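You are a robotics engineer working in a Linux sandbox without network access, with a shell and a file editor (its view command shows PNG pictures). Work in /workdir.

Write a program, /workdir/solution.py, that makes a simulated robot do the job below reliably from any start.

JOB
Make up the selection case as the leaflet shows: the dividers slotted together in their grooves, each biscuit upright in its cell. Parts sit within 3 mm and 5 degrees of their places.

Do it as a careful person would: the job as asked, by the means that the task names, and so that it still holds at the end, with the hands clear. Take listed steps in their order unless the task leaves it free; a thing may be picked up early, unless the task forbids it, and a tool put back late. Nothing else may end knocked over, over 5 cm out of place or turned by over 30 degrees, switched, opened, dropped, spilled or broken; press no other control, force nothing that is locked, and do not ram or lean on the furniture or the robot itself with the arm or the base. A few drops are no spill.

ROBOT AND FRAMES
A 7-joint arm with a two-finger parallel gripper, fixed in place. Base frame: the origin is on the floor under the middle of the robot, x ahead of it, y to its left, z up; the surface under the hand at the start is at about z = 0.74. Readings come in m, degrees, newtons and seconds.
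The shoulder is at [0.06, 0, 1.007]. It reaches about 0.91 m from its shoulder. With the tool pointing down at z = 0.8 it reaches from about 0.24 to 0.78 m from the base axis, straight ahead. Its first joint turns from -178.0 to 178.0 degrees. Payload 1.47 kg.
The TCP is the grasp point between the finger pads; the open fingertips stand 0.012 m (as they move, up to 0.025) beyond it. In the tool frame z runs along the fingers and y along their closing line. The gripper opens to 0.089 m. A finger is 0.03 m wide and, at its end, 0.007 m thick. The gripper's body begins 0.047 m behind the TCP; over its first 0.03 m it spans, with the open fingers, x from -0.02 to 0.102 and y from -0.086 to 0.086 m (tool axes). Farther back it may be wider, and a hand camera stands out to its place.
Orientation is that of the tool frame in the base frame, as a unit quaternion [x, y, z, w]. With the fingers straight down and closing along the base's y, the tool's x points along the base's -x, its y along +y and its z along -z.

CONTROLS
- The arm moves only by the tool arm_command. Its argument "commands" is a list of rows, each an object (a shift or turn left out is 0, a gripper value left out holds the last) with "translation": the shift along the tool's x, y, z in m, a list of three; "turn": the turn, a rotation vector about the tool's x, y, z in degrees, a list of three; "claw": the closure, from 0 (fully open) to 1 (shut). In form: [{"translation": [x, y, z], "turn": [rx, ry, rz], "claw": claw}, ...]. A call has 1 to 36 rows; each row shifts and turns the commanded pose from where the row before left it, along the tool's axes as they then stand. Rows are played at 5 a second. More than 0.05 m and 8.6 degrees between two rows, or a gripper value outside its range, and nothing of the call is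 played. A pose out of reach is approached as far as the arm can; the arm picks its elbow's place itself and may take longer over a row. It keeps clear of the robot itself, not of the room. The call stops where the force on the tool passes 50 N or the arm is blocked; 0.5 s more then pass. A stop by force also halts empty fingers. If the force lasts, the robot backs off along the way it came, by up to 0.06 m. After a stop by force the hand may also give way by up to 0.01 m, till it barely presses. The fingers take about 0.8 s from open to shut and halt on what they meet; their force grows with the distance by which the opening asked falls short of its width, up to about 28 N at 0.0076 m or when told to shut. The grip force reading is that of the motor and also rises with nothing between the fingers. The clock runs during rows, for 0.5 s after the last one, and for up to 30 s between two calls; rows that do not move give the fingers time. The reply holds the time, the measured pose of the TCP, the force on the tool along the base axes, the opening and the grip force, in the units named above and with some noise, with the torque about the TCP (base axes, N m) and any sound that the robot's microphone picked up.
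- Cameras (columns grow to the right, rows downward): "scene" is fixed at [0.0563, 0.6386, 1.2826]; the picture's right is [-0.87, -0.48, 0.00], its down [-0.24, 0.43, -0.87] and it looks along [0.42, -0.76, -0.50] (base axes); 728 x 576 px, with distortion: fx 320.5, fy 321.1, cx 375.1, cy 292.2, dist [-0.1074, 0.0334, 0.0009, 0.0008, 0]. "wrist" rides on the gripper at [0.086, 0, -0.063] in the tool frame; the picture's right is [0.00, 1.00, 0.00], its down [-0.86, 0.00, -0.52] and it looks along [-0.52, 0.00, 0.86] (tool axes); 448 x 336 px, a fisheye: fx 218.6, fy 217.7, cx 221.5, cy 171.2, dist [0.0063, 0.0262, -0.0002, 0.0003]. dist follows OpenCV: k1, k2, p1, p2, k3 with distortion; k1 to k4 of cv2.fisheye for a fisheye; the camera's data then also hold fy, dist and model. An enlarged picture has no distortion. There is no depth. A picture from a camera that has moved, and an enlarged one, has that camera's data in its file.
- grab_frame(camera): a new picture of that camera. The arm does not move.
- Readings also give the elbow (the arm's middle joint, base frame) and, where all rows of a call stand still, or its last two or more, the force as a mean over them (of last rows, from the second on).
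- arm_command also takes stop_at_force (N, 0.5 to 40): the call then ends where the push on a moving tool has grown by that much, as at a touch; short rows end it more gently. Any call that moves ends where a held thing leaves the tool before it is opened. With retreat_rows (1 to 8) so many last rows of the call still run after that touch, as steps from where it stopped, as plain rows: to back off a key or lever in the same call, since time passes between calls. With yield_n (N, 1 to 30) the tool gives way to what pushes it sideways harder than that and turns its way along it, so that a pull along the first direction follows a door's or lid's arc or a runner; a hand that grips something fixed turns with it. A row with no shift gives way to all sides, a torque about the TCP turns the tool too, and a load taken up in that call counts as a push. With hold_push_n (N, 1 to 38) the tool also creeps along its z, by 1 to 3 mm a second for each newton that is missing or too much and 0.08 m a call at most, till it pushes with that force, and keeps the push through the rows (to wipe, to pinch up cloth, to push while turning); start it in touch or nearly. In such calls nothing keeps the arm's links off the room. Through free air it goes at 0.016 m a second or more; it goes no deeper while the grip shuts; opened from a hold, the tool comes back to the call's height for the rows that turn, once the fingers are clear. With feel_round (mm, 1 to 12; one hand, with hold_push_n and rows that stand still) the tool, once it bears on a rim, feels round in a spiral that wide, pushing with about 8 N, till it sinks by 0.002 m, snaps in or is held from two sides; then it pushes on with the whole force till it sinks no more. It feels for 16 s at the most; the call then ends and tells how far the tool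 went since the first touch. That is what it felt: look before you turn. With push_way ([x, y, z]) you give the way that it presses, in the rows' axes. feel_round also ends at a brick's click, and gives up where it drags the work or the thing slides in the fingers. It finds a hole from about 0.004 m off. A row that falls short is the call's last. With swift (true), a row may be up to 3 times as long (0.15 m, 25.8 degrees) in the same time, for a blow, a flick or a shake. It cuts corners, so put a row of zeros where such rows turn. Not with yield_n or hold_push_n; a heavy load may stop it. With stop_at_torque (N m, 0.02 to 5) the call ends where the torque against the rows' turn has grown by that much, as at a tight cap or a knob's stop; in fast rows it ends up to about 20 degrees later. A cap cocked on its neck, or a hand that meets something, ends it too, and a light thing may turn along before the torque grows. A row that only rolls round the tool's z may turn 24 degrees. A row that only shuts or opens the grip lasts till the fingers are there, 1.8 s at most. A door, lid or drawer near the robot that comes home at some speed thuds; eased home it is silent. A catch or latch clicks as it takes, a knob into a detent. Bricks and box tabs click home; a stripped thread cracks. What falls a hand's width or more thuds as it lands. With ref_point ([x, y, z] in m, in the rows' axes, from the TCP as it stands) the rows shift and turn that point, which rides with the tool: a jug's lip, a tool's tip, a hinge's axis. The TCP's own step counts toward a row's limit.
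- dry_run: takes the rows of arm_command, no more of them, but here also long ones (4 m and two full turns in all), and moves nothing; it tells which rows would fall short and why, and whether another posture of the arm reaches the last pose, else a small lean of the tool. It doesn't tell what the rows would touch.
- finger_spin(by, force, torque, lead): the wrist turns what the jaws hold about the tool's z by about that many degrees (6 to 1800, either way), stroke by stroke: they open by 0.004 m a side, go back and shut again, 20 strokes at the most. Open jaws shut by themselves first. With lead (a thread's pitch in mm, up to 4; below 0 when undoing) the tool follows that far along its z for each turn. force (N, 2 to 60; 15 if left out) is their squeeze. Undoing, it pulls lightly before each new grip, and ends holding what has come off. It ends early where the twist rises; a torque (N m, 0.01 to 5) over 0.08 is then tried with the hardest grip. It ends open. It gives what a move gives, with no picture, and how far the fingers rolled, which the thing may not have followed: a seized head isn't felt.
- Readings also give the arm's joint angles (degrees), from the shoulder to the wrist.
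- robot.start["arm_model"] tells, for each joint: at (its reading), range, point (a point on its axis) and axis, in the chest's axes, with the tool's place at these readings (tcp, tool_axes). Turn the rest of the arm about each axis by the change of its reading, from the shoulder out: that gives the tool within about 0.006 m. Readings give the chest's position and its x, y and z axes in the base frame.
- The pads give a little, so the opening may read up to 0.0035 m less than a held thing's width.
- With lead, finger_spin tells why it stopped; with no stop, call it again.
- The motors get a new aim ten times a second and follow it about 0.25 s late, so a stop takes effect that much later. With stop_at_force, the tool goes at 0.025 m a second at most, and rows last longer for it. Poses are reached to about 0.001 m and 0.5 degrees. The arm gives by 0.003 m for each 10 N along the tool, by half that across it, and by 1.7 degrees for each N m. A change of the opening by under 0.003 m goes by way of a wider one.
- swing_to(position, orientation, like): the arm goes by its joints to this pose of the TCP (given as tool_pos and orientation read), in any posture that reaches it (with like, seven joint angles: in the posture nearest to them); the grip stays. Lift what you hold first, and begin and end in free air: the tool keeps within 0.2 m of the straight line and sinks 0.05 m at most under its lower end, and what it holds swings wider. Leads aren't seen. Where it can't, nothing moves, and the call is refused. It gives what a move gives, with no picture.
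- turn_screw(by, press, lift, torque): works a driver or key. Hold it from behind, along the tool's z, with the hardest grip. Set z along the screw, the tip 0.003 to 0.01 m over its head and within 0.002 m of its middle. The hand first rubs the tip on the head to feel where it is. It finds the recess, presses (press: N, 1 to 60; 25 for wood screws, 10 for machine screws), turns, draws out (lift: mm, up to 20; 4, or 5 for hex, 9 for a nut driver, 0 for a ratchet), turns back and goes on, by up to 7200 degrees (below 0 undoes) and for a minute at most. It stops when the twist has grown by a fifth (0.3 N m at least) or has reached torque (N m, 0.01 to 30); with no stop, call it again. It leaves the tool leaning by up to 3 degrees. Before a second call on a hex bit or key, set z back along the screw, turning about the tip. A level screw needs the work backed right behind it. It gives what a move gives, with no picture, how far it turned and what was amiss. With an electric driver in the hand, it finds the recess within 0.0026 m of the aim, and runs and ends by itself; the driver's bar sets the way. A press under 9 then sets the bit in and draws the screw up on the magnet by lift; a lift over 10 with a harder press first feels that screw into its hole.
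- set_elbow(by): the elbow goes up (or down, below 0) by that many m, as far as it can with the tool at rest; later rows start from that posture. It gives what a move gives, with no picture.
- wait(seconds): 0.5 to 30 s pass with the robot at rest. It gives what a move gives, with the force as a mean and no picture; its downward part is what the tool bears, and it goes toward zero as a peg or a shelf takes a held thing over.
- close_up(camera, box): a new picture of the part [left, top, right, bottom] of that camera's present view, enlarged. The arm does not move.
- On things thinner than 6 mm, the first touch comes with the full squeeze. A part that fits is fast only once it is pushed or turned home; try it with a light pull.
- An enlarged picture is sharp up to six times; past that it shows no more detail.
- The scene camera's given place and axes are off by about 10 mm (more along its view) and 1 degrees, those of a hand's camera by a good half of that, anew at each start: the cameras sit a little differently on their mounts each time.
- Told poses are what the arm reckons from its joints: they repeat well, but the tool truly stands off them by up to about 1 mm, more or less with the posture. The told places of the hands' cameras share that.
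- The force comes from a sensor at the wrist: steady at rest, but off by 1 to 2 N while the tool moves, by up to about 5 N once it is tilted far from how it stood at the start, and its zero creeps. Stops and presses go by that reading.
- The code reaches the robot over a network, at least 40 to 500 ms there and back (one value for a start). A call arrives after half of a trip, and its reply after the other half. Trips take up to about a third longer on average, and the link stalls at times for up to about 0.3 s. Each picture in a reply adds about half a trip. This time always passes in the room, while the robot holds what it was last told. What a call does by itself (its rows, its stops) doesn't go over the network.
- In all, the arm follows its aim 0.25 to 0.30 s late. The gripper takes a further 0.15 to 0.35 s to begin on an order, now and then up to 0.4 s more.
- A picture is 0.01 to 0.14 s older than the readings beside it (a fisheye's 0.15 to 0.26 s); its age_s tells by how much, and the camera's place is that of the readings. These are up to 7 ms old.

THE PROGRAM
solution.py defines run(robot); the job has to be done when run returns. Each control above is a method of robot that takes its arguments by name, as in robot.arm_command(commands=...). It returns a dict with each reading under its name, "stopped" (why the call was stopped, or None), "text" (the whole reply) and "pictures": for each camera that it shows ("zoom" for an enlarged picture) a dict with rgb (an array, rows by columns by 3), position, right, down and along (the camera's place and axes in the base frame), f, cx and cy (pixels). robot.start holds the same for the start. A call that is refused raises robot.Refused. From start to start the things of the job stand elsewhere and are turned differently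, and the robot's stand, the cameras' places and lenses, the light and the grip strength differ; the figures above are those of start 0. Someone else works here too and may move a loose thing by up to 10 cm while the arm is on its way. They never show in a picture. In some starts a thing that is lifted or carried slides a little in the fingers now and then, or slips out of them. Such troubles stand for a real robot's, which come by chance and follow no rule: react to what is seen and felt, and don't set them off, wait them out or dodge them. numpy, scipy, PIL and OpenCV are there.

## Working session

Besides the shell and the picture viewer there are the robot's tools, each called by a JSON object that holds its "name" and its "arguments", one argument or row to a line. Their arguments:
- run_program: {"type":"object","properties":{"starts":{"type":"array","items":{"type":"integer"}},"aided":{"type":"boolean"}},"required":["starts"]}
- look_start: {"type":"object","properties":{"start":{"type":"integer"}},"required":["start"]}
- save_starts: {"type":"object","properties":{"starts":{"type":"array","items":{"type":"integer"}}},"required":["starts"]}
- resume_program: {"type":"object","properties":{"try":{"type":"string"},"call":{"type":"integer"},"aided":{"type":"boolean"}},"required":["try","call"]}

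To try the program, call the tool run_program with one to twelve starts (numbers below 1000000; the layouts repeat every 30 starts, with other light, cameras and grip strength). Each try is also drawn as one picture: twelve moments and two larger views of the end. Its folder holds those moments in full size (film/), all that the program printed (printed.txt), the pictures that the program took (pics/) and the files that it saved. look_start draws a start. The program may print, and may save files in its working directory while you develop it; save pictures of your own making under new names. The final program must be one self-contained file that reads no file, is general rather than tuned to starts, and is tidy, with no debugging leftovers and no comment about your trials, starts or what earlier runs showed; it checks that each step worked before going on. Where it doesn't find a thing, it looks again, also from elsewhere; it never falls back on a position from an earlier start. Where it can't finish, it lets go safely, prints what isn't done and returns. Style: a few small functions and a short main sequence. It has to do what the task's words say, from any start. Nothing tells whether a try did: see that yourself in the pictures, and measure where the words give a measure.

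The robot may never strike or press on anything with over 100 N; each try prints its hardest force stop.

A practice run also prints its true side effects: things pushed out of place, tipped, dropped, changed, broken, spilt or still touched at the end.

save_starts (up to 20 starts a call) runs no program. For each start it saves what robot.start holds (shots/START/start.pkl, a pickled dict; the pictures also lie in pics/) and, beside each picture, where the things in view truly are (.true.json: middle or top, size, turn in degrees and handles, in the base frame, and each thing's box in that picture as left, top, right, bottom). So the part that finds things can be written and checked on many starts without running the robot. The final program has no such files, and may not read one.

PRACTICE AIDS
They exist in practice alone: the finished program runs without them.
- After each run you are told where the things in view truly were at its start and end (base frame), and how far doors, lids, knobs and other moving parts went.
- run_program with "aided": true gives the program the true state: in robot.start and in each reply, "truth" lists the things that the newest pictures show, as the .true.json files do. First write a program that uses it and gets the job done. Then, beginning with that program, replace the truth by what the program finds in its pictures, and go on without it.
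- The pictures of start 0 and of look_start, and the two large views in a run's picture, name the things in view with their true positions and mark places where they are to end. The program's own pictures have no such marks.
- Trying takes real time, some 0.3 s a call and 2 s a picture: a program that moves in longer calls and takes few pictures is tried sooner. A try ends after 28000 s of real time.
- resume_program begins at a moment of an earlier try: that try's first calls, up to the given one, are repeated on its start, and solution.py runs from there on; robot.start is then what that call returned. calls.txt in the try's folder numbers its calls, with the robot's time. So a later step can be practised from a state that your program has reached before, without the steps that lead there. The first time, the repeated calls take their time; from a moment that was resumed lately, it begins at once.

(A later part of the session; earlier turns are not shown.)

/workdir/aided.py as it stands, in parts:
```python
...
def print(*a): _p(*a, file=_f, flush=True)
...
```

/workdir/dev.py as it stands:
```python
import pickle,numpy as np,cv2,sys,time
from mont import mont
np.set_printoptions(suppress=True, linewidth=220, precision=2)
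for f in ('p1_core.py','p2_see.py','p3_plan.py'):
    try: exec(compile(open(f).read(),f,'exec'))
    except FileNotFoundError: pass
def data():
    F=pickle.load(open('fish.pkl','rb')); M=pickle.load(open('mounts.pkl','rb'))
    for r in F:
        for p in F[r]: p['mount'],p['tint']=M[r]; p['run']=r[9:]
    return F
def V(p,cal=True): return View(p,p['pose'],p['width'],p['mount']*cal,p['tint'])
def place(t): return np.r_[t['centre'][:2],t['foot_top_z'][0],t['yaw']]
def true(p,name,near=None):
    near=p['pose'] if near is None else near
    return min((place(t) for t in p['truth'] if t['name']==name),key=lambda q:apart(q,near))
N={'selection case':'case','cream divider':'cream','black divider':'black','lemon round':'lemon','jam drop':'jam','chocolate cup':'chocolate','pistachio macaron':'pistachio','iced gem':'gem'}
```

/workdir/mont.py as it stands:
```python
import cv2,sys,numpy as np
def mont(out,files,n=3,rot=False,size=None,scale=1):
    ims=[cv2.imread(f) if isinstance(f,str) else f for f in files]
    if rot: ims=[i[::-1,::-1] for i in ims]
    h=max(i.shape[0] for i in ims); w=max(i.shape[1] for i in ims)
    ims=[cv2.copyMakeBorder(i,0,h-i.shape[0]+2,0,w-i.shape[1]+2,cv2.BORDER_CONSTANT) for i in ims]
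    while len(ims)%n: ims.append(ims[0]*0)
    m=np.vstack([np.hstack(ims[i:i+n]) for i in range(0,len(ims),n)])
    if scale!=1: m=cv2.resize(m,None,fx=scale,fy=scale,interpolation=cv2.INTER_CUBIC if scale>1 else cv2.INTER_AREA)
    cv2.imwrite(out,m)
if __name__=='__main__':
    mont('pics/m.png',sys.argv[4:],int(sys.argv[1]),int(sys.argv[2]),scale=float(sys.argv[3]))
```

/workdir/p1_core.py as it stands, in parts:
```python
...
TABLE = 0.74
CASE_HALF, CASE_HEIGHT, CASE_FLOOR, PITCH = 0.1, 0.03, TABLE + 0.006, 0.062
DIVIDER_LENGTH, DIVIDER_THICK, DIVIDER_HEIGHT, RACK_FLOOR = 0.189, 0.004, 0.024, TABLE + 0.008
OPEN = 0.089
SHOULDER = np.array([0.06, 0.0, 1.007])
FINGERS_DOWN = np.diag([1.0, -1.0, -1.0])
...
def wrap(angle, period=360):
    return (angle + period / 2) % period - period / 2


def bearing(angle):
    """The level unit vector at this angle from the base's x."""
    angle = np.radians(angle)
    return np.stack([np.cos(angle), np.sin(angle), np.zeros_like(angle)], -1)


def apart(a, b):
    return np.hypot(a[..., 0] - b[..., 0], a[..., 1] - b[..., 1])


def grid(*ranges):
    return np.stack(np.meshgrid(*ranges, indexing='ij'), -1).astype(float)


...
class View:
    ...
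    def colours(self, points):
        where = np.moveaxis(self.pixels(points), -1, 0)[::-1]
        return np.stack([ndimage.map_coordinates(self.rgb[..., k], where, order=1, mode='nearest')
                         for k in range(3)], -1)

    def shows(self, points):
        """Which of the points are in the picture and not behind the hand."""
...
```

View /workdir/pics/m.png

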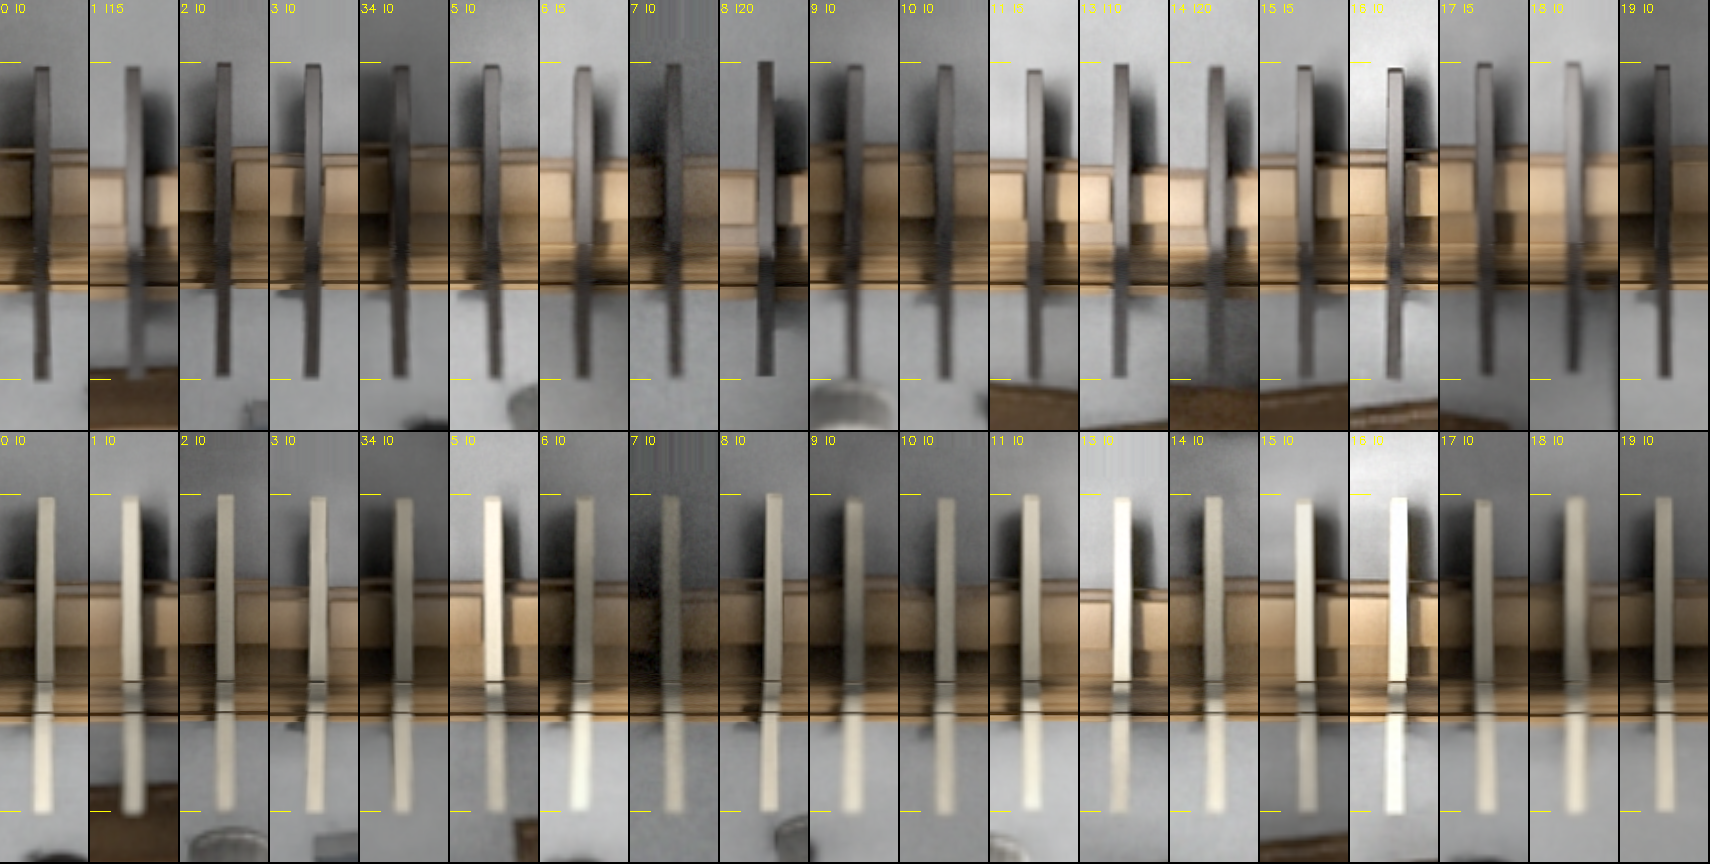

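```bash
cd /workdir && cat > p2_see.py <<'E'


def top_view(views, points):
    """The colours at the points, each from the nearest view that shows it, and NaN where none does."""
    distance = np.array([np.where(view.shows(points), apart(points, view.eye), np.inf) for view in views])
    rgb = np.full(points.shape, np.nan, np.float32)
    for view, own in zip(views, (distance == distance.min(0)) & np.isfinite(distance)):
        rgb[own] = view.colours(points[own])
    return rgb


# ---------------------------------------------------------------- finding and measuring things

DIVIDERS = ('cream', 'black')
# the height and the radius of each biscuit's topping, and its colour
TOPPINGS = {'lemon': (0.026, 0.018, (1.0, 0.82, 0.22)), 'jam': (0.027, 0.0125, (1.0, 0.17, 0.17)),
            'chocolate': (0.0245, 0.016, (1.0, 0.78, 0.7)), 'pistachio': (0.0233, 0.019, (0.78, 1.0, 0.5)),
            'gem': (0.0223, 0.0162, (1.0, 0.62, 0.74))}
# for each kind a mix of red, green and blue that is higher inside its outline than outside
TONES = {'case': (0.7, 0.0, -0.7), 'leaflet': (1.0, 0.0, -0.4), 'cream': (-0.7, 1.3, 0.0), 'black': (-1.2, 0.0, 0.7),
         'lemon': (0.2, 0.4, -0.35), 'jam': (0.15, -0.65, 0.4), 'chocolate': (-0.6, -0.2, 0.45),
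         'pistachio': (-0.3, 0.8, -0.3), 'gem': (0.4, -1.0, 0.6)}


def rectangle(length, width, yaw, counts):
    """Points along the ends and sides of a level rectangle about the origin, and their outward normals."""
    points, normals = [], []
    for side in range(4):
        out, half, count = bearing(yaw + 90 * side), np.roll([length, width], side) / 2, counts[side % 2]
        along = (np.arange(count) - (count - 1) / 2) * 2 * (half[1] - 0.001) / count
        points.append(half[0] * out + np.outer(along, np.cross(Z, out)))
        normals.append(np.tile(out, (count, 1)))
    return np.concatenate(points), np.concatenate(normals)


def outline(kind, yaw):
    """The level edge by which a thing is known, with its foot at the origin: points and outward normals."""
    if kind in TOPPINGS:
        height, radius, _ = TOPPINGS[kind]
        normals = bearing(np.arange(0, 360, 5))
        return radius * normals + height * Z, normals
    if kind == 'leaflet':
        along = np.linspace(-LEAFLET_HALF, LEAFLET_HALF, 211)
        return np.outer(along, bearing(yaw + 90)), np.tile(-bearing(yaw), (len(along), 1))
    if kind == 'case':
        points, normals = rectangle(2 * CASE_HALF, 2 * CASE_HALF, yaw, (24, 24))
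        return points + CASE_HEIGHT * Z, normals
    points, normals = rectangle(DIVIDER_LENGTH - 0.002, DIVIDER_THICK, yaw, (9, 45))
    return points + DIVIDER_HEIGHT * Z, normals


def tone(kind, rgb):
    return np.sqrt(rgb + 10) @ np.float32(TONES[kind])


def soften(step):
    return step / (1 + np.abs(step))


def match_map(tones, inner, outer):
    """For each pixel, how evenly the tone falls from the inner to the outer offsets round it."""
    inner, outer = np.rint(inner).astype(int), np.rint(outer).astype(int)
    margin = np.abs([inner, outer]).max()
    moved = np.lib.stride_tricks.sliding_window_view(np.pad(tones, margin, constant_values=np.nan), tones.shape)
    total = squares = 0
    for a, b in zip(inner + margin, outer + margin):
        step = cv2.patchNaNs(soften(moved[a[0], a[1]] - moved[b[0], b[1]]))
        total, squares = total + step / len(inner), squares + step * step / len(inner)
    return total - 0.6 * np.sqrt(np.abs(squares - total ** 2))


def candidates(kind, views, area, foot):
    """The places in the area (two corners) that look most like this kind of thing, with their scores."""
    step, inside, outside, yaws = SEARCHES.get(kind, SEARCHES['biscuit'])
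    height = foot + outline(kind, 0)[0][0, 2]
    plane = grid(*(np.arange(low, high, step) for low, high in zip(*area)), [height])[:, :, 0]
    tones = cv2.GaussianBlur(tone(kind, top_view(views, plane)), (3, 3), 0)
    best, best_yaw = np.zeros((2, *tones.shape))
    for yaw in yaws:
        points, normals = (part[::3, :2] / step for part in outline(kind, yaw))
        score = match_map(tones, points - inside * normals, points + outside * normals)
        best_yaw[score > best] = yaw
        best = np.maximum(best, score)
    while best.max() > 0.05:
        peak = np.unravel_index(best.argmax(), best.shape)
        place = np.r_[plane[peak][:2], foot, best_yaw[peak]]
        yield place, best[peak]
        best[(np.abs(relative(plane, place)) < [0.15 if kind in DIVIDERS else 0.025, 0.025]).all(-1)] = 0


# for the rough search: its step, how far inside and outside the outline it looks, and the yaws that it tries
SEARCHES = {'case': (0.004, 0.004, 0.006, range(-45, 45, 3)), 'leaflet': (0.004, 0.005, 0.008, range(-24, 25, 2)),
            'cream': (0.003, 0.002, 0.015, range(0, 180, 2)), 'black': (0.003, 0.002, 0.015, range(0, 180, 2)),
            'biscuit': (0.0015, 0.003, 0.002, [0])}


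def agreement(kind, place, changes, view, gap):
    """The contrast across each visible point of the outline, for each of the changes to the place."""
    points, normals = outline(kind, place[3])
    if kind == 'black':
        points[((view.eye - place[:3] - points) * normals).sum(1) > 0, 2] = 0
    shown = view.shows(place[:3] + points)
    turns = Rotation.from_euler('z', -changes[:, 3:], degrees=True).as_matrix()
    inner, outer = ((points + side * normals)[shown] @ turns + (place + changes)[:, None, :3] for side in (-gap, gap))
    return soften(tone(kind, view.colours(inner)) - tone(kind, view.colours(outer)))


def measure(kind, guess, views, free_height=False):
    """The place near the guess where the thing's outline fits the views best, and how well it fits."""
    freedom = np.array([1, 1, free_height, 0 if kind in TOPPINGS else 500])
    place = np.array(guess, float)
    for gap, step, count in ((0.002, 0.002, 4), (0.0013, 0.001, 3), (0.001, 0.0005, 2), (0.001, 0.0002, 2)):
        steps = step * np.arange(-count, count + 1)
        changes = grid(*(steps * scale if scale else [0] for scale in freedom)).reshape(-1, 4)
        scores = np.concatenate([agreement(kind, place, changes, view, gap) for view in views], 1)
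        if scores.shape[1] < 20:
            return place, 0.0
        place += changes[scores.mean(1).argmax()]
    return place, scores.mean(1).max()


def colour_gap(kind, place, views):
    """How far the colour at this place is from that of the kind's topping; glare is left out."""
    height, radius, colour = TOPPINGS[kind]
    disc = np.multiply.outer(np.linspace(0.2, 0.7, 4) * radius, bearing(np.arange(0, 360, 20))).reshape(-1, 3)
    rgb = top_view(views, place[:3] + disc + height * Z)
    seen = rgb[np.argsort(rgb[:, 2])[:len(rgb) // 3]].mean(0)
    return np.linalg.norm(seen / seen.max() - colour)
E
python3 - <<'E'
s=open('/workdir/p1_core.py').read()
s=s.replace("OPEN = 0.089\n","LEAFLET_HALF = 0.21\nWORK_AREA = np.array([[0.22, -0.46], [1.0, 0.68]])\nOPEN = 0.089\n")
s=s.replace('''def grid(''','''def relative(points, place):
    """The points' level offsets from the place, along its yaw and across it."""
    return (points[..., :3] - place[:3]) @ bearing(place[3] + np.array([0, 90])).T


def grid(''')
open('/workdir/p1_core.py','w').write(s)
E
cat > t_det.py <<'E'
from dev import *
F=data(); T={}
kinds=sys.argv[1:]
for r in F:
    S=F[r][:3]; tr=[]
    for p in S: tr+=[t for t in p['truth'] if not any(t['centre']==u['centre'] for u in tr)]
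    s=r[9:].ljust(3)
    for k in kinds:
        vs=[V(p,k!='case') for p in S]; t0=time.time()
        if k=='leaflet':
            G=[place(t) for t in tr if 'leaflet' in t['name'] and t['centre'][1]<.45]; G=[np.r_[g[:3]-.0965*bearing(wrap(g[3]+90,180)),wrap(g[3]+90,180)] for g in G]
        else: G=[place(t) for t in tr if N.get(t['name'])==k]
        C=list(itertools.islice(candidates(k,vs,WORK_AREA,RACK_FLOOR if k in DIVIDERS else TABLE+0.002*(k in TOPPINGS)),len(G)+(6 if k in TOPPINGS else 1))); T[k]=time.time()-t0
        s+=' |'+k[:3]
        for q,sc in C:
            g=min(G,key=lambda g:apart(g,q)); d=apart(g,q)
            if k in TOPPINGS:
                c=colour_gap(k,q,vs)
                if d<.02: s+=' %.2f(c%.2f)'%(sc,c)
                elif c<.25 and sc>.12: s+=' X%.2f(c%.2f %.2f,%.2f)'%(sc,c,q[0],q[1])
            else: s+=' %.2f(%d,%d,%d)'%(sc,*(relative(q,g)*1e3),wrap(q[3]-g[3],90)) if d<.02 else ' X%.2f(%.2f,%.2f)'%(sc,q[0],q[1])
    print(s)
print(T)
E
python3 t_det.py case leaflet cream black & python3 t_det.py lemon jam chocolate pistachio gem > /tmp/b.txt; wait; cat /tmp/b.txt
```

```text
0   |cas 0.51(-5,2,2) X0.17(0.60,0.08) |lea 0.60(4,0,1) X0.50(0.78,0.10) |cre X0.44(0.78,0.23) X0.42(0.85,-0.08) 0.37(-8,0,0) |bla 0.62(2,1,-2) X0.48(0.60,-0.37) X0.47(0.57,0.30)
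1   |cas 0.56(-5,-6,1) X0.17(0.58,0.22) |lea 0.43(2,-1,0) X0.39(0.53,0.38) |cre 0.46(1,0,1) X0.40(0.65,-0.18) X0.34(0.75,0.22) |bla 0.51(-1,0,1) 0.47(-1,-3,1) X0.45(0.54,0.47)
2   |cas 0.57(0,0,2) X0.17(0.60,0.07) |lea 0.57(8,1,0) X0.48(0.76,0.03) |cre X0.42(0.76,0.17) 0.37(1,-1,1) X0.36(0.76,-0.05) |bla 0.59(0,1,-1) X0.57(0.57,0.28) 0.52(2,-3,-1)
3   |cas 0.54(-10,-6,1) X0.16(0.51,0.09) |lea 0.60(7,-1,0) X0.51(0.78,0.06) |cre X0.43(0.78,-0.07) X0.43(0.77,0.15) X0.41(0.86,-0.17) |bla 0.61(-3,0,3) 0.56(1,-4,1) X0.53(0.59,0.31)
34  |cas 0.51(5,4,-1) X0.16(0.62,0.08) |lea 0.56(6,-1,1) X0.45(0.76,0.08) |cre 0.44(-2,0,0) X0.42(0.75,0.22) X0.38(0.76,0.02) |bla 0.63(0,0,-2) 0.58(2,0,-2) X0.48(0.66,-0.33)
5   |cas 0.58(0,0,0) X0.15(0.60,0.18) |lea 0.50(3,1,0) X0.41(0.75,0.16) |cre 0.42(0,-3,1) X0.39(0.85,-0.00) X0.36(0.54,0.46) |bla 0.59(-2,1,1) 0.51(-1,0,1) X0.44(0.52,0.46)
6   |cas 0.57(0,8,0) X0.16(0.54,0.16) |lea 0.60(5,0,-1) X0.51(0.77,0.20) |cre X0.43(0.85,-0.02) X0.41(0.78,0.28) 0.40(0,0,-1) |bla 0.56(7,1,-1) X0.53(0.61,0.16) X0.49(0.56,0.37)
7   |cas 0.57(-11,2,0) X0.17(0.63,0.22) |lea 0.53(7,0,-1) X0.46(0.77,0.26) |cre 0.40(-2,-1,0) X0.36(0.78,0.15) X0.33(0.65,-0.18) |bla 0.62(1,4,2) X0.55(0.64,-0.16) 0.53(3,3,2)
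8   |cas 0.57(0,6,1) X0.16(0.53,0.17) |lea 0.57(5,2,-1) X0.50(0.77,0.18) |cre X0.42(0.77,0.27) X0.40(0.86,-0.04) X0.37(0.61,0.43) |bla X0.57(0.58,0.40) 0.57(3,0,-1) 0.54(0,-3,-1)
9   |cas 0.54(6,4,0) X0.14(0.57,0.16) |lea 0.53(4,-1,0) X0.45(0.77,0.14) |cre 0.48(-1,-1,0) X0.42(0.87,-0.02) X0.39(0.57,0.37) |bla 0.64(10,5,-2) X0.59(0.55,0.39) X0.58(0.51,0.37)
10  |cas 0.56(4,0,1) X0.18(0.62,0.11) |lea 0.59(5,3,0) X0.46(0.82,0.10) |cre 0.42(-1,0,0) X0.41(0.90,-0.14) X0.34(0.82,0.18) |bla 0.67(1,3,-2) X0.60(0.54,0.35) X0.52(0.50,0.35)
11  |cas 0.62(-1,3,-1) X0.15(0.66,0.08) |lea 0.57(4,0,0) X0.50(0.80,0.17) |cre X0.47(0.89,-0.05) 0.47(1,-1,0) 0.44(3,-1,0) |bla 0.62(0,-1,0) 0.58(-2,-5,-2) X0.51(0.61,0.29)
13  |cas 0.49(-5,-1,0) X0.15(0.62,0.15) |lea 0.58(4,1,0) X0.49(0.79,0.22) |cre 0.41(0,0,-1) X0.38(0.78,0.30) X0.37(0.87,0.01) |bla 0.57(0,-4,-1) 0.57(0,-1,-1) X0.48(0.65,0.03)
0   |lem X0.23(c0.23 0.68,0.28) X0.19(c0.24 0.64,0.38) 0.18(c0.02) |jam 0.51(c0.03) 0.34(c0.49) |cho 0.34(c0.09) X0.30(c0.21 0.55,0.37) X0.28(c0.04 0.91,0.26) X0.22(c0.16 0.59,0.39) X0.22(c0.21 0.87,0.07) |pis 0.50(c0.05) 0.46(c0.04) |gem 0.47(c0.04) 0.45(c0.02) X0.22(c0.07 0.92,0.13) X0.15(c0.16 0.36,0.09) X0.13(c0.14 0.82,0.20)
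1   |lem 0.52(c0.02) |jam 0.51(c0.02) 0.35(c0.17) |cho 0.27(c0.29) 0.20(c0.01) X0.18(c0.18 0.82,0.19) X0.18(c0.05 0.82,0.06) |pis 0.51(c0.04) 0.47(c0.04) |gem 0.48(c0.03) 0.47(c0.04) X0.20(c0.15 0.87,0.26) X0.13(c0.15 0.79,0.27)
2   |lem 0.58(c0.04) |jam 0.54(c0.05) 0.49(c0.01) |cho 0.37(c0.30) X0.31(c0.05 0.89,0.17) X0.27(c0.07 0.58,0.37) 0.24(c0.06) |pis 0.50(c0.04) 0.47(c0.03) |gem 0.47(c0.02) 0.43(c0.02) X0.25(c0.20 0.45,0.04) X0.12(c0.15 0.80,0.12)
3   |lem 0.55(c0.09) X0.18(c0.25 0.69,0.31) |jam 0.66(c0.07) 0.56(c0.05) |cho X0.30(c0.03 0.92,0.15) 0.28(c0.17) X0.23(c0.12 0.84,0.07) 0.22(c0.03) |pis 0.52(c0.04) 0.48(c0.04) |gem 0.48(c0.02) 0.45(c0.02) X0.14(c0.18 0.85,-0.02)
34  |lem 0.55(c0.03) X0.26(c0.23 0.63,0.31) X0.17(c0.23 0.61,0.35) |jam 0.53(c0.06) 0.44(c0.02) |cho X0.31(c0.03 0.88,0.24) 0.31(c0.35) X0.27(c0.21 0.50,0.39) X0.24(c0.22 0.84,0.05) X0.21(c0.18 0.53,0.40) |pis 0.42(c0.03) 0.41(c0.03) |gem 0.44(c0.01) 0.42(c0.02) X0.18(c0.07 0.90,0.11)
5   |lem 0.58(c0.04) |jam 0.55(c0.03) 0.38(c0.33) |cho 0.35(c0.25) 0.29(c0.40) X0.24(c0.15 0.76,0.34) X0.22(c0.18 0.84,0.14) |pis 0.45(c0.05) 0.40(c0.04) |gem 0.47(c0.03) 0.47(c0.04) X0.22(c0.06 0.89,0.21) X0.21(c0.20 0.52,-0.01)
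6   |lem 0.57(c0.03) X0.20(c0.19 0.66,0.36) X0.16(c0.22 0.62,0.37) |jam 0.47(c0.04) 0.30(c0.66) |cho 0.43(c0.44) X0.23(c0.05 0.92,0.32) X0.20(c0.24 0.58,0.47) |pis 0.49(c0.05) 0.41(c0.04) |gem 0.46(c0.04) 0.43(c0.05) X0.26(c0.07 0.92,0.19) X0.16(c0.25 0.61,-0.23) X0.16(c0.24 0.53,-0.11) X0.12(c0.14 0.82,0.25)
7   |lem 0.54(c0.03) |jam 0.46(c0.03) 0.23(c0.23) |cho 0.26(c0.04) 0.21(c0.04) X0.20(c0.24 0.50,0.42) X0.19(c0.23 0.45,0.57) |pis 0.52(c0.05) 0.45(c0.04) |gem 0.43(c0.02) 0.43(c0.02) X0.27(c0.06 0.93,0.28) X0.16(c0.19 0.61,0.06)
8   |lem 0.57(c0.02) X0.19(c0.22 0.67,0.38) |jam 0.60(c0.07) 0.56(c0.03) |cho X0.27(c0.03 0.90,0.30) X0.22(c0.20 0.87,0.10) X0.19(c0.21 0.85,0.06) 0.18(c0.06) |pis 0.51(c0.04) 0.51(c0.04) |gem 0.45(c0.02) 0.44(c0.02) X0.22(c0.06 0.92,0.17) X0.17(c0.23 0.44,-0.20) X0.17(c0.23 0.58,-0.17)
9   |lem 0.50(c0.03) X0.23(c0.24 0.60,0.38) X0.22(c0.24 0.57,0.37) |jam 0.55(c0.04) 0.49(c0.02) |cho X0.26(c0.04 0.88,0.32) X0.22(c0.06 0.53,0.30) X0.21(c0.18 0.85,0.08) |pis 0.49(c0.06) 0.44(c0.04) |gem 0.44(c0.03) 0.44(c0.04) X0.21(c0.07 0.91,0.19)
10  |lem 0.52(c0.08) X0.23(c0.23 0.59,0.29) X0.20(c0.24 0.55,0.30) X0.20(c0.25 0.52,0.30) |jam 0.51(c0.01) 0.47(c0.03) |cho 0.33(c0.12) 0.32(c0.31) X0.26(c0.20 0.50,0.43) X0.25(c0.10 0.51,0.27) X0.23(c0.03 0.98,0.19) X0.20(c0.22 0.54,0.43) |pis 0.51(c0.04) 0.39(c0.04) |gem 0.45(c0.02) 0.41(c0.02) X0.14(c0.23 0.40,-0.01) X0.13(c0.14 0.76,0.08) X0.13(c0.15 0.91,-0.11) X0.12(c0.05 0.99,0.05)
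11  |lem 0.54(c0.13) X0.21(c0.24 0.70,0.31) |jam 0.64(c0.05) 0.55(c0.00) |cho 0.39(c0.32) X0.32(c0.03 0.95,0.29) 0.27(c0.09) |pis 0.52(c0.06) 0.49(c0.04) X0.12(c0.08 0.95,0.20) |gem 0.43(c0.05) 0.42(c0.02) X0.28(c0.07 0.96,0.15) X0.22(c0.22 0.59,-0.20) X0.16(c0.17 0.90,-0.02)
13  |lem 0.61(c0.04) X0.26(c0.21 0.65,0.36) |jam 0.52(c0.03) 0.44(c0.10) |cho 0.32(c0.34) 0.26(c0.15) X0.24(c0.16 0.89,0.15) |pis 0.51(c0.05) 0.45(c0.04) |gem 0.49(c0.07) 0.45(c0.05) X0.33(c0.06 0.95,0.23) X0.17(c0.14 0.45,-0.07) X0.15(c0.13 0.84,0.28)
14  |lem 0.57(c0.05) X0.26(c0.24 0.72,0.31) X0.25(c0.24 0.73,0.27) |jam 0.54(c0.05) 0.42(c0.10) |cho 0.34(c0.02) 0.25(c0.10) X0.19(c0.08 0.74,0.24) X0.19(c0.06 0.73,0.41) |pis 0.46(c0.04) 0.42(c0.07) |gem 0.48(c0.06) 0.43(c0.05) X0.18(c0.22 0.61,-0.14) X0.15(c0.16 0.51,0.14) X0.13(c0.14 0.93,0.25)
15  |lem 0.55(c0.06) |jam 0.52(c0.07) 0.42(c0.03) |cho 0.42(c0.15) X0.19(c0.21 0.83,0.16) |pis 0.53(c0.05) 0.53(c0.06) |gem 0.47(c0.04) 0.45(c0.03) X0.18(c0.16 0.78,-0.08) X0.17(c0.17 0.87,0.23) X0.16(c0.24 0.57,-0.20)
16  |lem 0.52(c0.24) |jam 0.68(c0.03) 0.60(c0.04) |cho 0.37(c0.08) X0.30(c0.03 0.91,0.34) 0.28(c0.08) X0.25(c0.14 0.55,0.58) X0.24(c0.18 0.86,0.22) X0.23(c0.21 0.59,0.57) X0.21(c0.15 0.48,0.44) |pis 0.59(c0.07) 0.46(c0.05) |gem 0.50(c0.05) 0.40(c0.26) X0.25(c0.20 0.58,0.08) X0.23(c0.07 0.92,0.30) X0.21(c0.24 0.44,0.08) X0.13(c0.22 0.83,0.23)
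17  |lem 0.60(c0.02) X0.33(c0.24 0.67,0.31) |jam 0.61(c0.05) 0.46(c0.03) |cho 0.40(c0.08) X0.26(c0.02 0.92,0.28) X0.20(c0.19 0.58,0.42) X0.19(c0.19 0.61,0.26) |pis 0.49(c0.05) 0.47(c0.06) |gem 0.42(c0.02) 0.42(c0.02) X0.22(c0.07 0.93,0.14) X0.14(c0.14 0.81,-0.15) X0.12(c0.20 0.52,-0.10)
18  |lem 0.58(c0.03) |jam 0.53(c0.03) 0.44(c0.03) |cho 0.34(c0.45) 0.31(c0.17) X0.24(c0.07 0.94,0.31) X0.19(c0.09 0.97,0.19) |pis 0.46(c0.04) 0.46(c0.04) |gem 0.45(c0.05) 0.44(c0.04) X0.14(c0.18 0.98,0.05)
19  |lem 0.52(c0.03) X0.25(c0.22 0.59,0.38) |jam 0.45(c0.03) 0.38(c0.65) |cho 0.31(c0.08) X0.25(c0.04 0.96,0.34) 0.25(c0.22) X0.21(c0.19 0.89,0.23) X0.21(c0.07 0.52,0.33) |pis 0.52(c0.05) 0.44(c0.04) |gem 0.46(c0.03) 0.45(c0.03) X0.24(c0.07 0.95,0.31) X0.21(c0.15 0.40,0.04) X0.16(c0.18 0.71,0.04)
{'lemon': 0.3717365264892578, 'jam': 0.3896064758300781, 'chocolate': 0.37043046951293945, 'pistachio': 0.3850123882293701, 'gem': 0.35669755935668945}Traceback (most recent call last):
  File "/workdir/t_det.py", line 16, in <module>
    g=min(G,key=lambda g:apart(g,q)); d=apart(g,q)
ValueError: min() iterable argument is empty
```

```bash
cd /workdir && cat > t_det2.py <<'E'
import dev
from dev import *
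F=data()
def truths(r):
    tr=[]
    for p in F[r][:3]: tr+=[t for t in p['truth'] if not any(t['centre']==u['centre'] for u in tr)]
    return tr
def masked(q,L):
    d=relative(q,L); return d[0]>-0.015 and abs(d[1])<0.225
k=sys.argv[1]
VS={r:[V(p) for p in F[r][:3]] for r in F}; LF={r:next(candidates('leaflet',VS[r],WORK_AREA,TABLE))[0] for r in F}
for var in sys.argv[2:]:
    t,s=eval(var); TONES[k]=t; SEARCHES[k]=s; A=[]
    for r in list(F)[::1 if k in TOPPINGS else 2]:
        G=[place(t) for t in truths(r) if N.get(t['name'])==k]; good=np.zeros((len(G),2)); bad=np.zeros(2); bq=None
        for q,sc in itertools.islice((c for c in candidates(k,VS[r],WORK_AREA,RACK_FLOOR if k in DIVIDERS else .742) if not masked(c[0],LF[r])),8):
            v=min(VS[r],key=lambda v:apart(v.eye,q)); q,m=measure(k,q,[v]); d=[apart(g,q) for g in G]
            if min(d)<.012: good[np.argmin(d)]=np.maximum(good[np.argmin(d)],[sc,m])
            elif k in DIVIDERS or colour_gap(k,q,VS[r])<.3:
                if m>bad[1]: bq=q
                bad=np.maximum(bad,[sc,m])
        A.append(np.r_[good.min(0),bad])
    A=np.array(A); print(k,var); print((A.T[[0,2,1,3]]*100).astype(int))
E
sed -i 's/seen = rgb\[np.argsort(rgb\[:, 2\])\[:len(rgb) \/\/ 3\]\].mean(0)/seen = np.percentile(rgb, 30, axis=0)/; s/np.linspace(0.2, 0.7, 4)/np.linspace(0.2, 0.65, 4)/' p2_see.py
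python3 t_det2.py chocolate "(-.6,-.2,.45),(.0015,.003,.002,[0])" "(-.8,-.8,1.6),(.0015,.004,.002,[0])" "(-.3,-1.6,1.8),(.0015,.005,.002,[0])" "(-.9,-.9,1.6),(.0015,.005,.002,[0])" >/tmp/a.txt; python3 t_det2.py cream "(-.7,1.3,0),(.002,.002,.007,range(0,180,2))" >> /tmp/a.txt &
python3 t_det2.py black "(-1.2,0,.7),(.002,.002,.007,range(0,180,2))" "(-.8,0,.2),(.002,.002,.007,range(0,180,2))"; wait; cat /tmp/a.txt
```

```text
black (-1.2,0,.7),(.002,.002,.007,range(0,180,2))
[[52 53 56 48 53 58 60 48 53 50]
 [45 55 41 54 56 55 49 42 42 53]
 [40 49 42 33 44 33 48 28 36 33]
 [44 51 41 49 46 35 46 41 40 45]]
black (-.8,0,.2),(.002,.002,.007,range(0,180,2))
[[51 56 56 52 55 59 62 52 52 52]
 [51 61 46 60 61 60 46 47 49 58]
 [40 48 42 31 43 31 48 28 34 33]
 [50 55 46 52 48 38 48 47 44 49]]
chocolate (-.6,-.2,.45),(.0015,.003,.002,[0])
[[ 0 19 24 21  0 29  0 20  0  0 32 26 26 25  0 27  0 31 24]
 [21  0  0  0 19 19  0  0  0 22 25  0 21 19  0 25  0  0 21]
 [ 0 19  0 24  0 26  0 15  0  0 24 23 27 25  0 25  0 22 28]
 [20  0  0  0 17 18  0  0  0 24 22  0 18 19  0 24  0  0 24]]
chocolate (-.8,-.8,1.6),(.0015,.004,.002,[0])
[[33  0  0  0 27  0  0 26 41  0 24  0 30 33 29 48 32  0 43]
 [29 36 43 41 38 27 20 36 18 33 36 20 46 33 50 62 18 40 40]
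 [21  0  0  0 16  0  0 14 32  0 12  0 23 16 13 36 13  0 16]
 [23 26 33 36 29 23 21 26 19 26 29 19 40 29 31 45 12 25 34]]
chocolate (-.3,-1.6,1.8),(.0015,.005,.002,[0])
[[50 40  0 25 43 34 51 42 50 34 48 45 53 54 48 57 46 40 52]
 [53 58 60 61 59 54 50 55 46 56 59 47 63 55 63 66 45 58 58]
 [25 11  0 36 22 17  5 18 34  8 21  9 30 24 23 38 23  6 23]
 [37 39 45 48 41 39 35 38 35 39 41 34 51 42 44 52 30 38 45]]
chocolate (-.9,-.9,1.6),(.0015,.005,.002,[0])
[[50 39  0 27 42 30 48 41 49 34 47 40 51 52 47 57 44 35 52]
 [32 33 40 39 37 31  0 33 27 33 35 30 43 31 48 64 26 36 37]
 [24 11  0 34 19 15  7 17 32  6 22 10 26 24 25 37 25  5 20]
 [24 22 31 34 27 14  0 23 17 24 26 13 39 25 29 46 14 22 32]]
cream (-.7,1.3,0),(.002,.002,.007,range(0,180,2))
[[54 50 54 55 51 47 50 52 53 52]
 [31 28 32 20 22 25 26 42 23 26]
 [62 65 61 50 59 45 54 56 51 51]
 [31 29 29 27 27 21 27 26 26 22]]
```

```bash
cd /workdir && rm pics/m.png; cat > t_det3.py <<'E'
import dev
from dev import *
F=data(); o=[]
SEARCHES['black']=(.002,.002,.008,range(0,180,2))
t0=dev.tone
def tone2(k,c):
    if k!='black': return t0(k,c)
    return -np.log(c[...,0]+10+1.5*np.maximum(c[...,0]-c[...,2],0))*0.8
dev.tone=tone2
for r in list(F)[::3][:6]:
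    vs=[V(p) for p in F[r][:3]]; P=grid(np.arange(.95,.3,-.0013),np.arange(.66,-.45,-.0013),[.772])[:,:,0]; im=np.nan_to_num(top_view(vs,P)).clip(0,255).astype('uint8')[...,::-1].copy()
    px=lambda q:(int((.66-q[1])/.0013),int((.95-q[0])/.0013))
    for q,s in itertools.islice(candidates('black',vs,WORK_AREA,RACK_FLOOR),7):
        for e in(-1,1): cv2.circle(im,px(q[:3]+e*.094*bearing(q[3])),3,(0,255,0))
        cv2.putText(im,'%d'%(s*100),px(q),0,.45,(255,255,0))
    o.append(im)
mont('pics/m.png',o,2)
E
time python3 t_det3.py
```

```text
real	0m11.657s
user	0m12.165s
sys	0m0.536s
```

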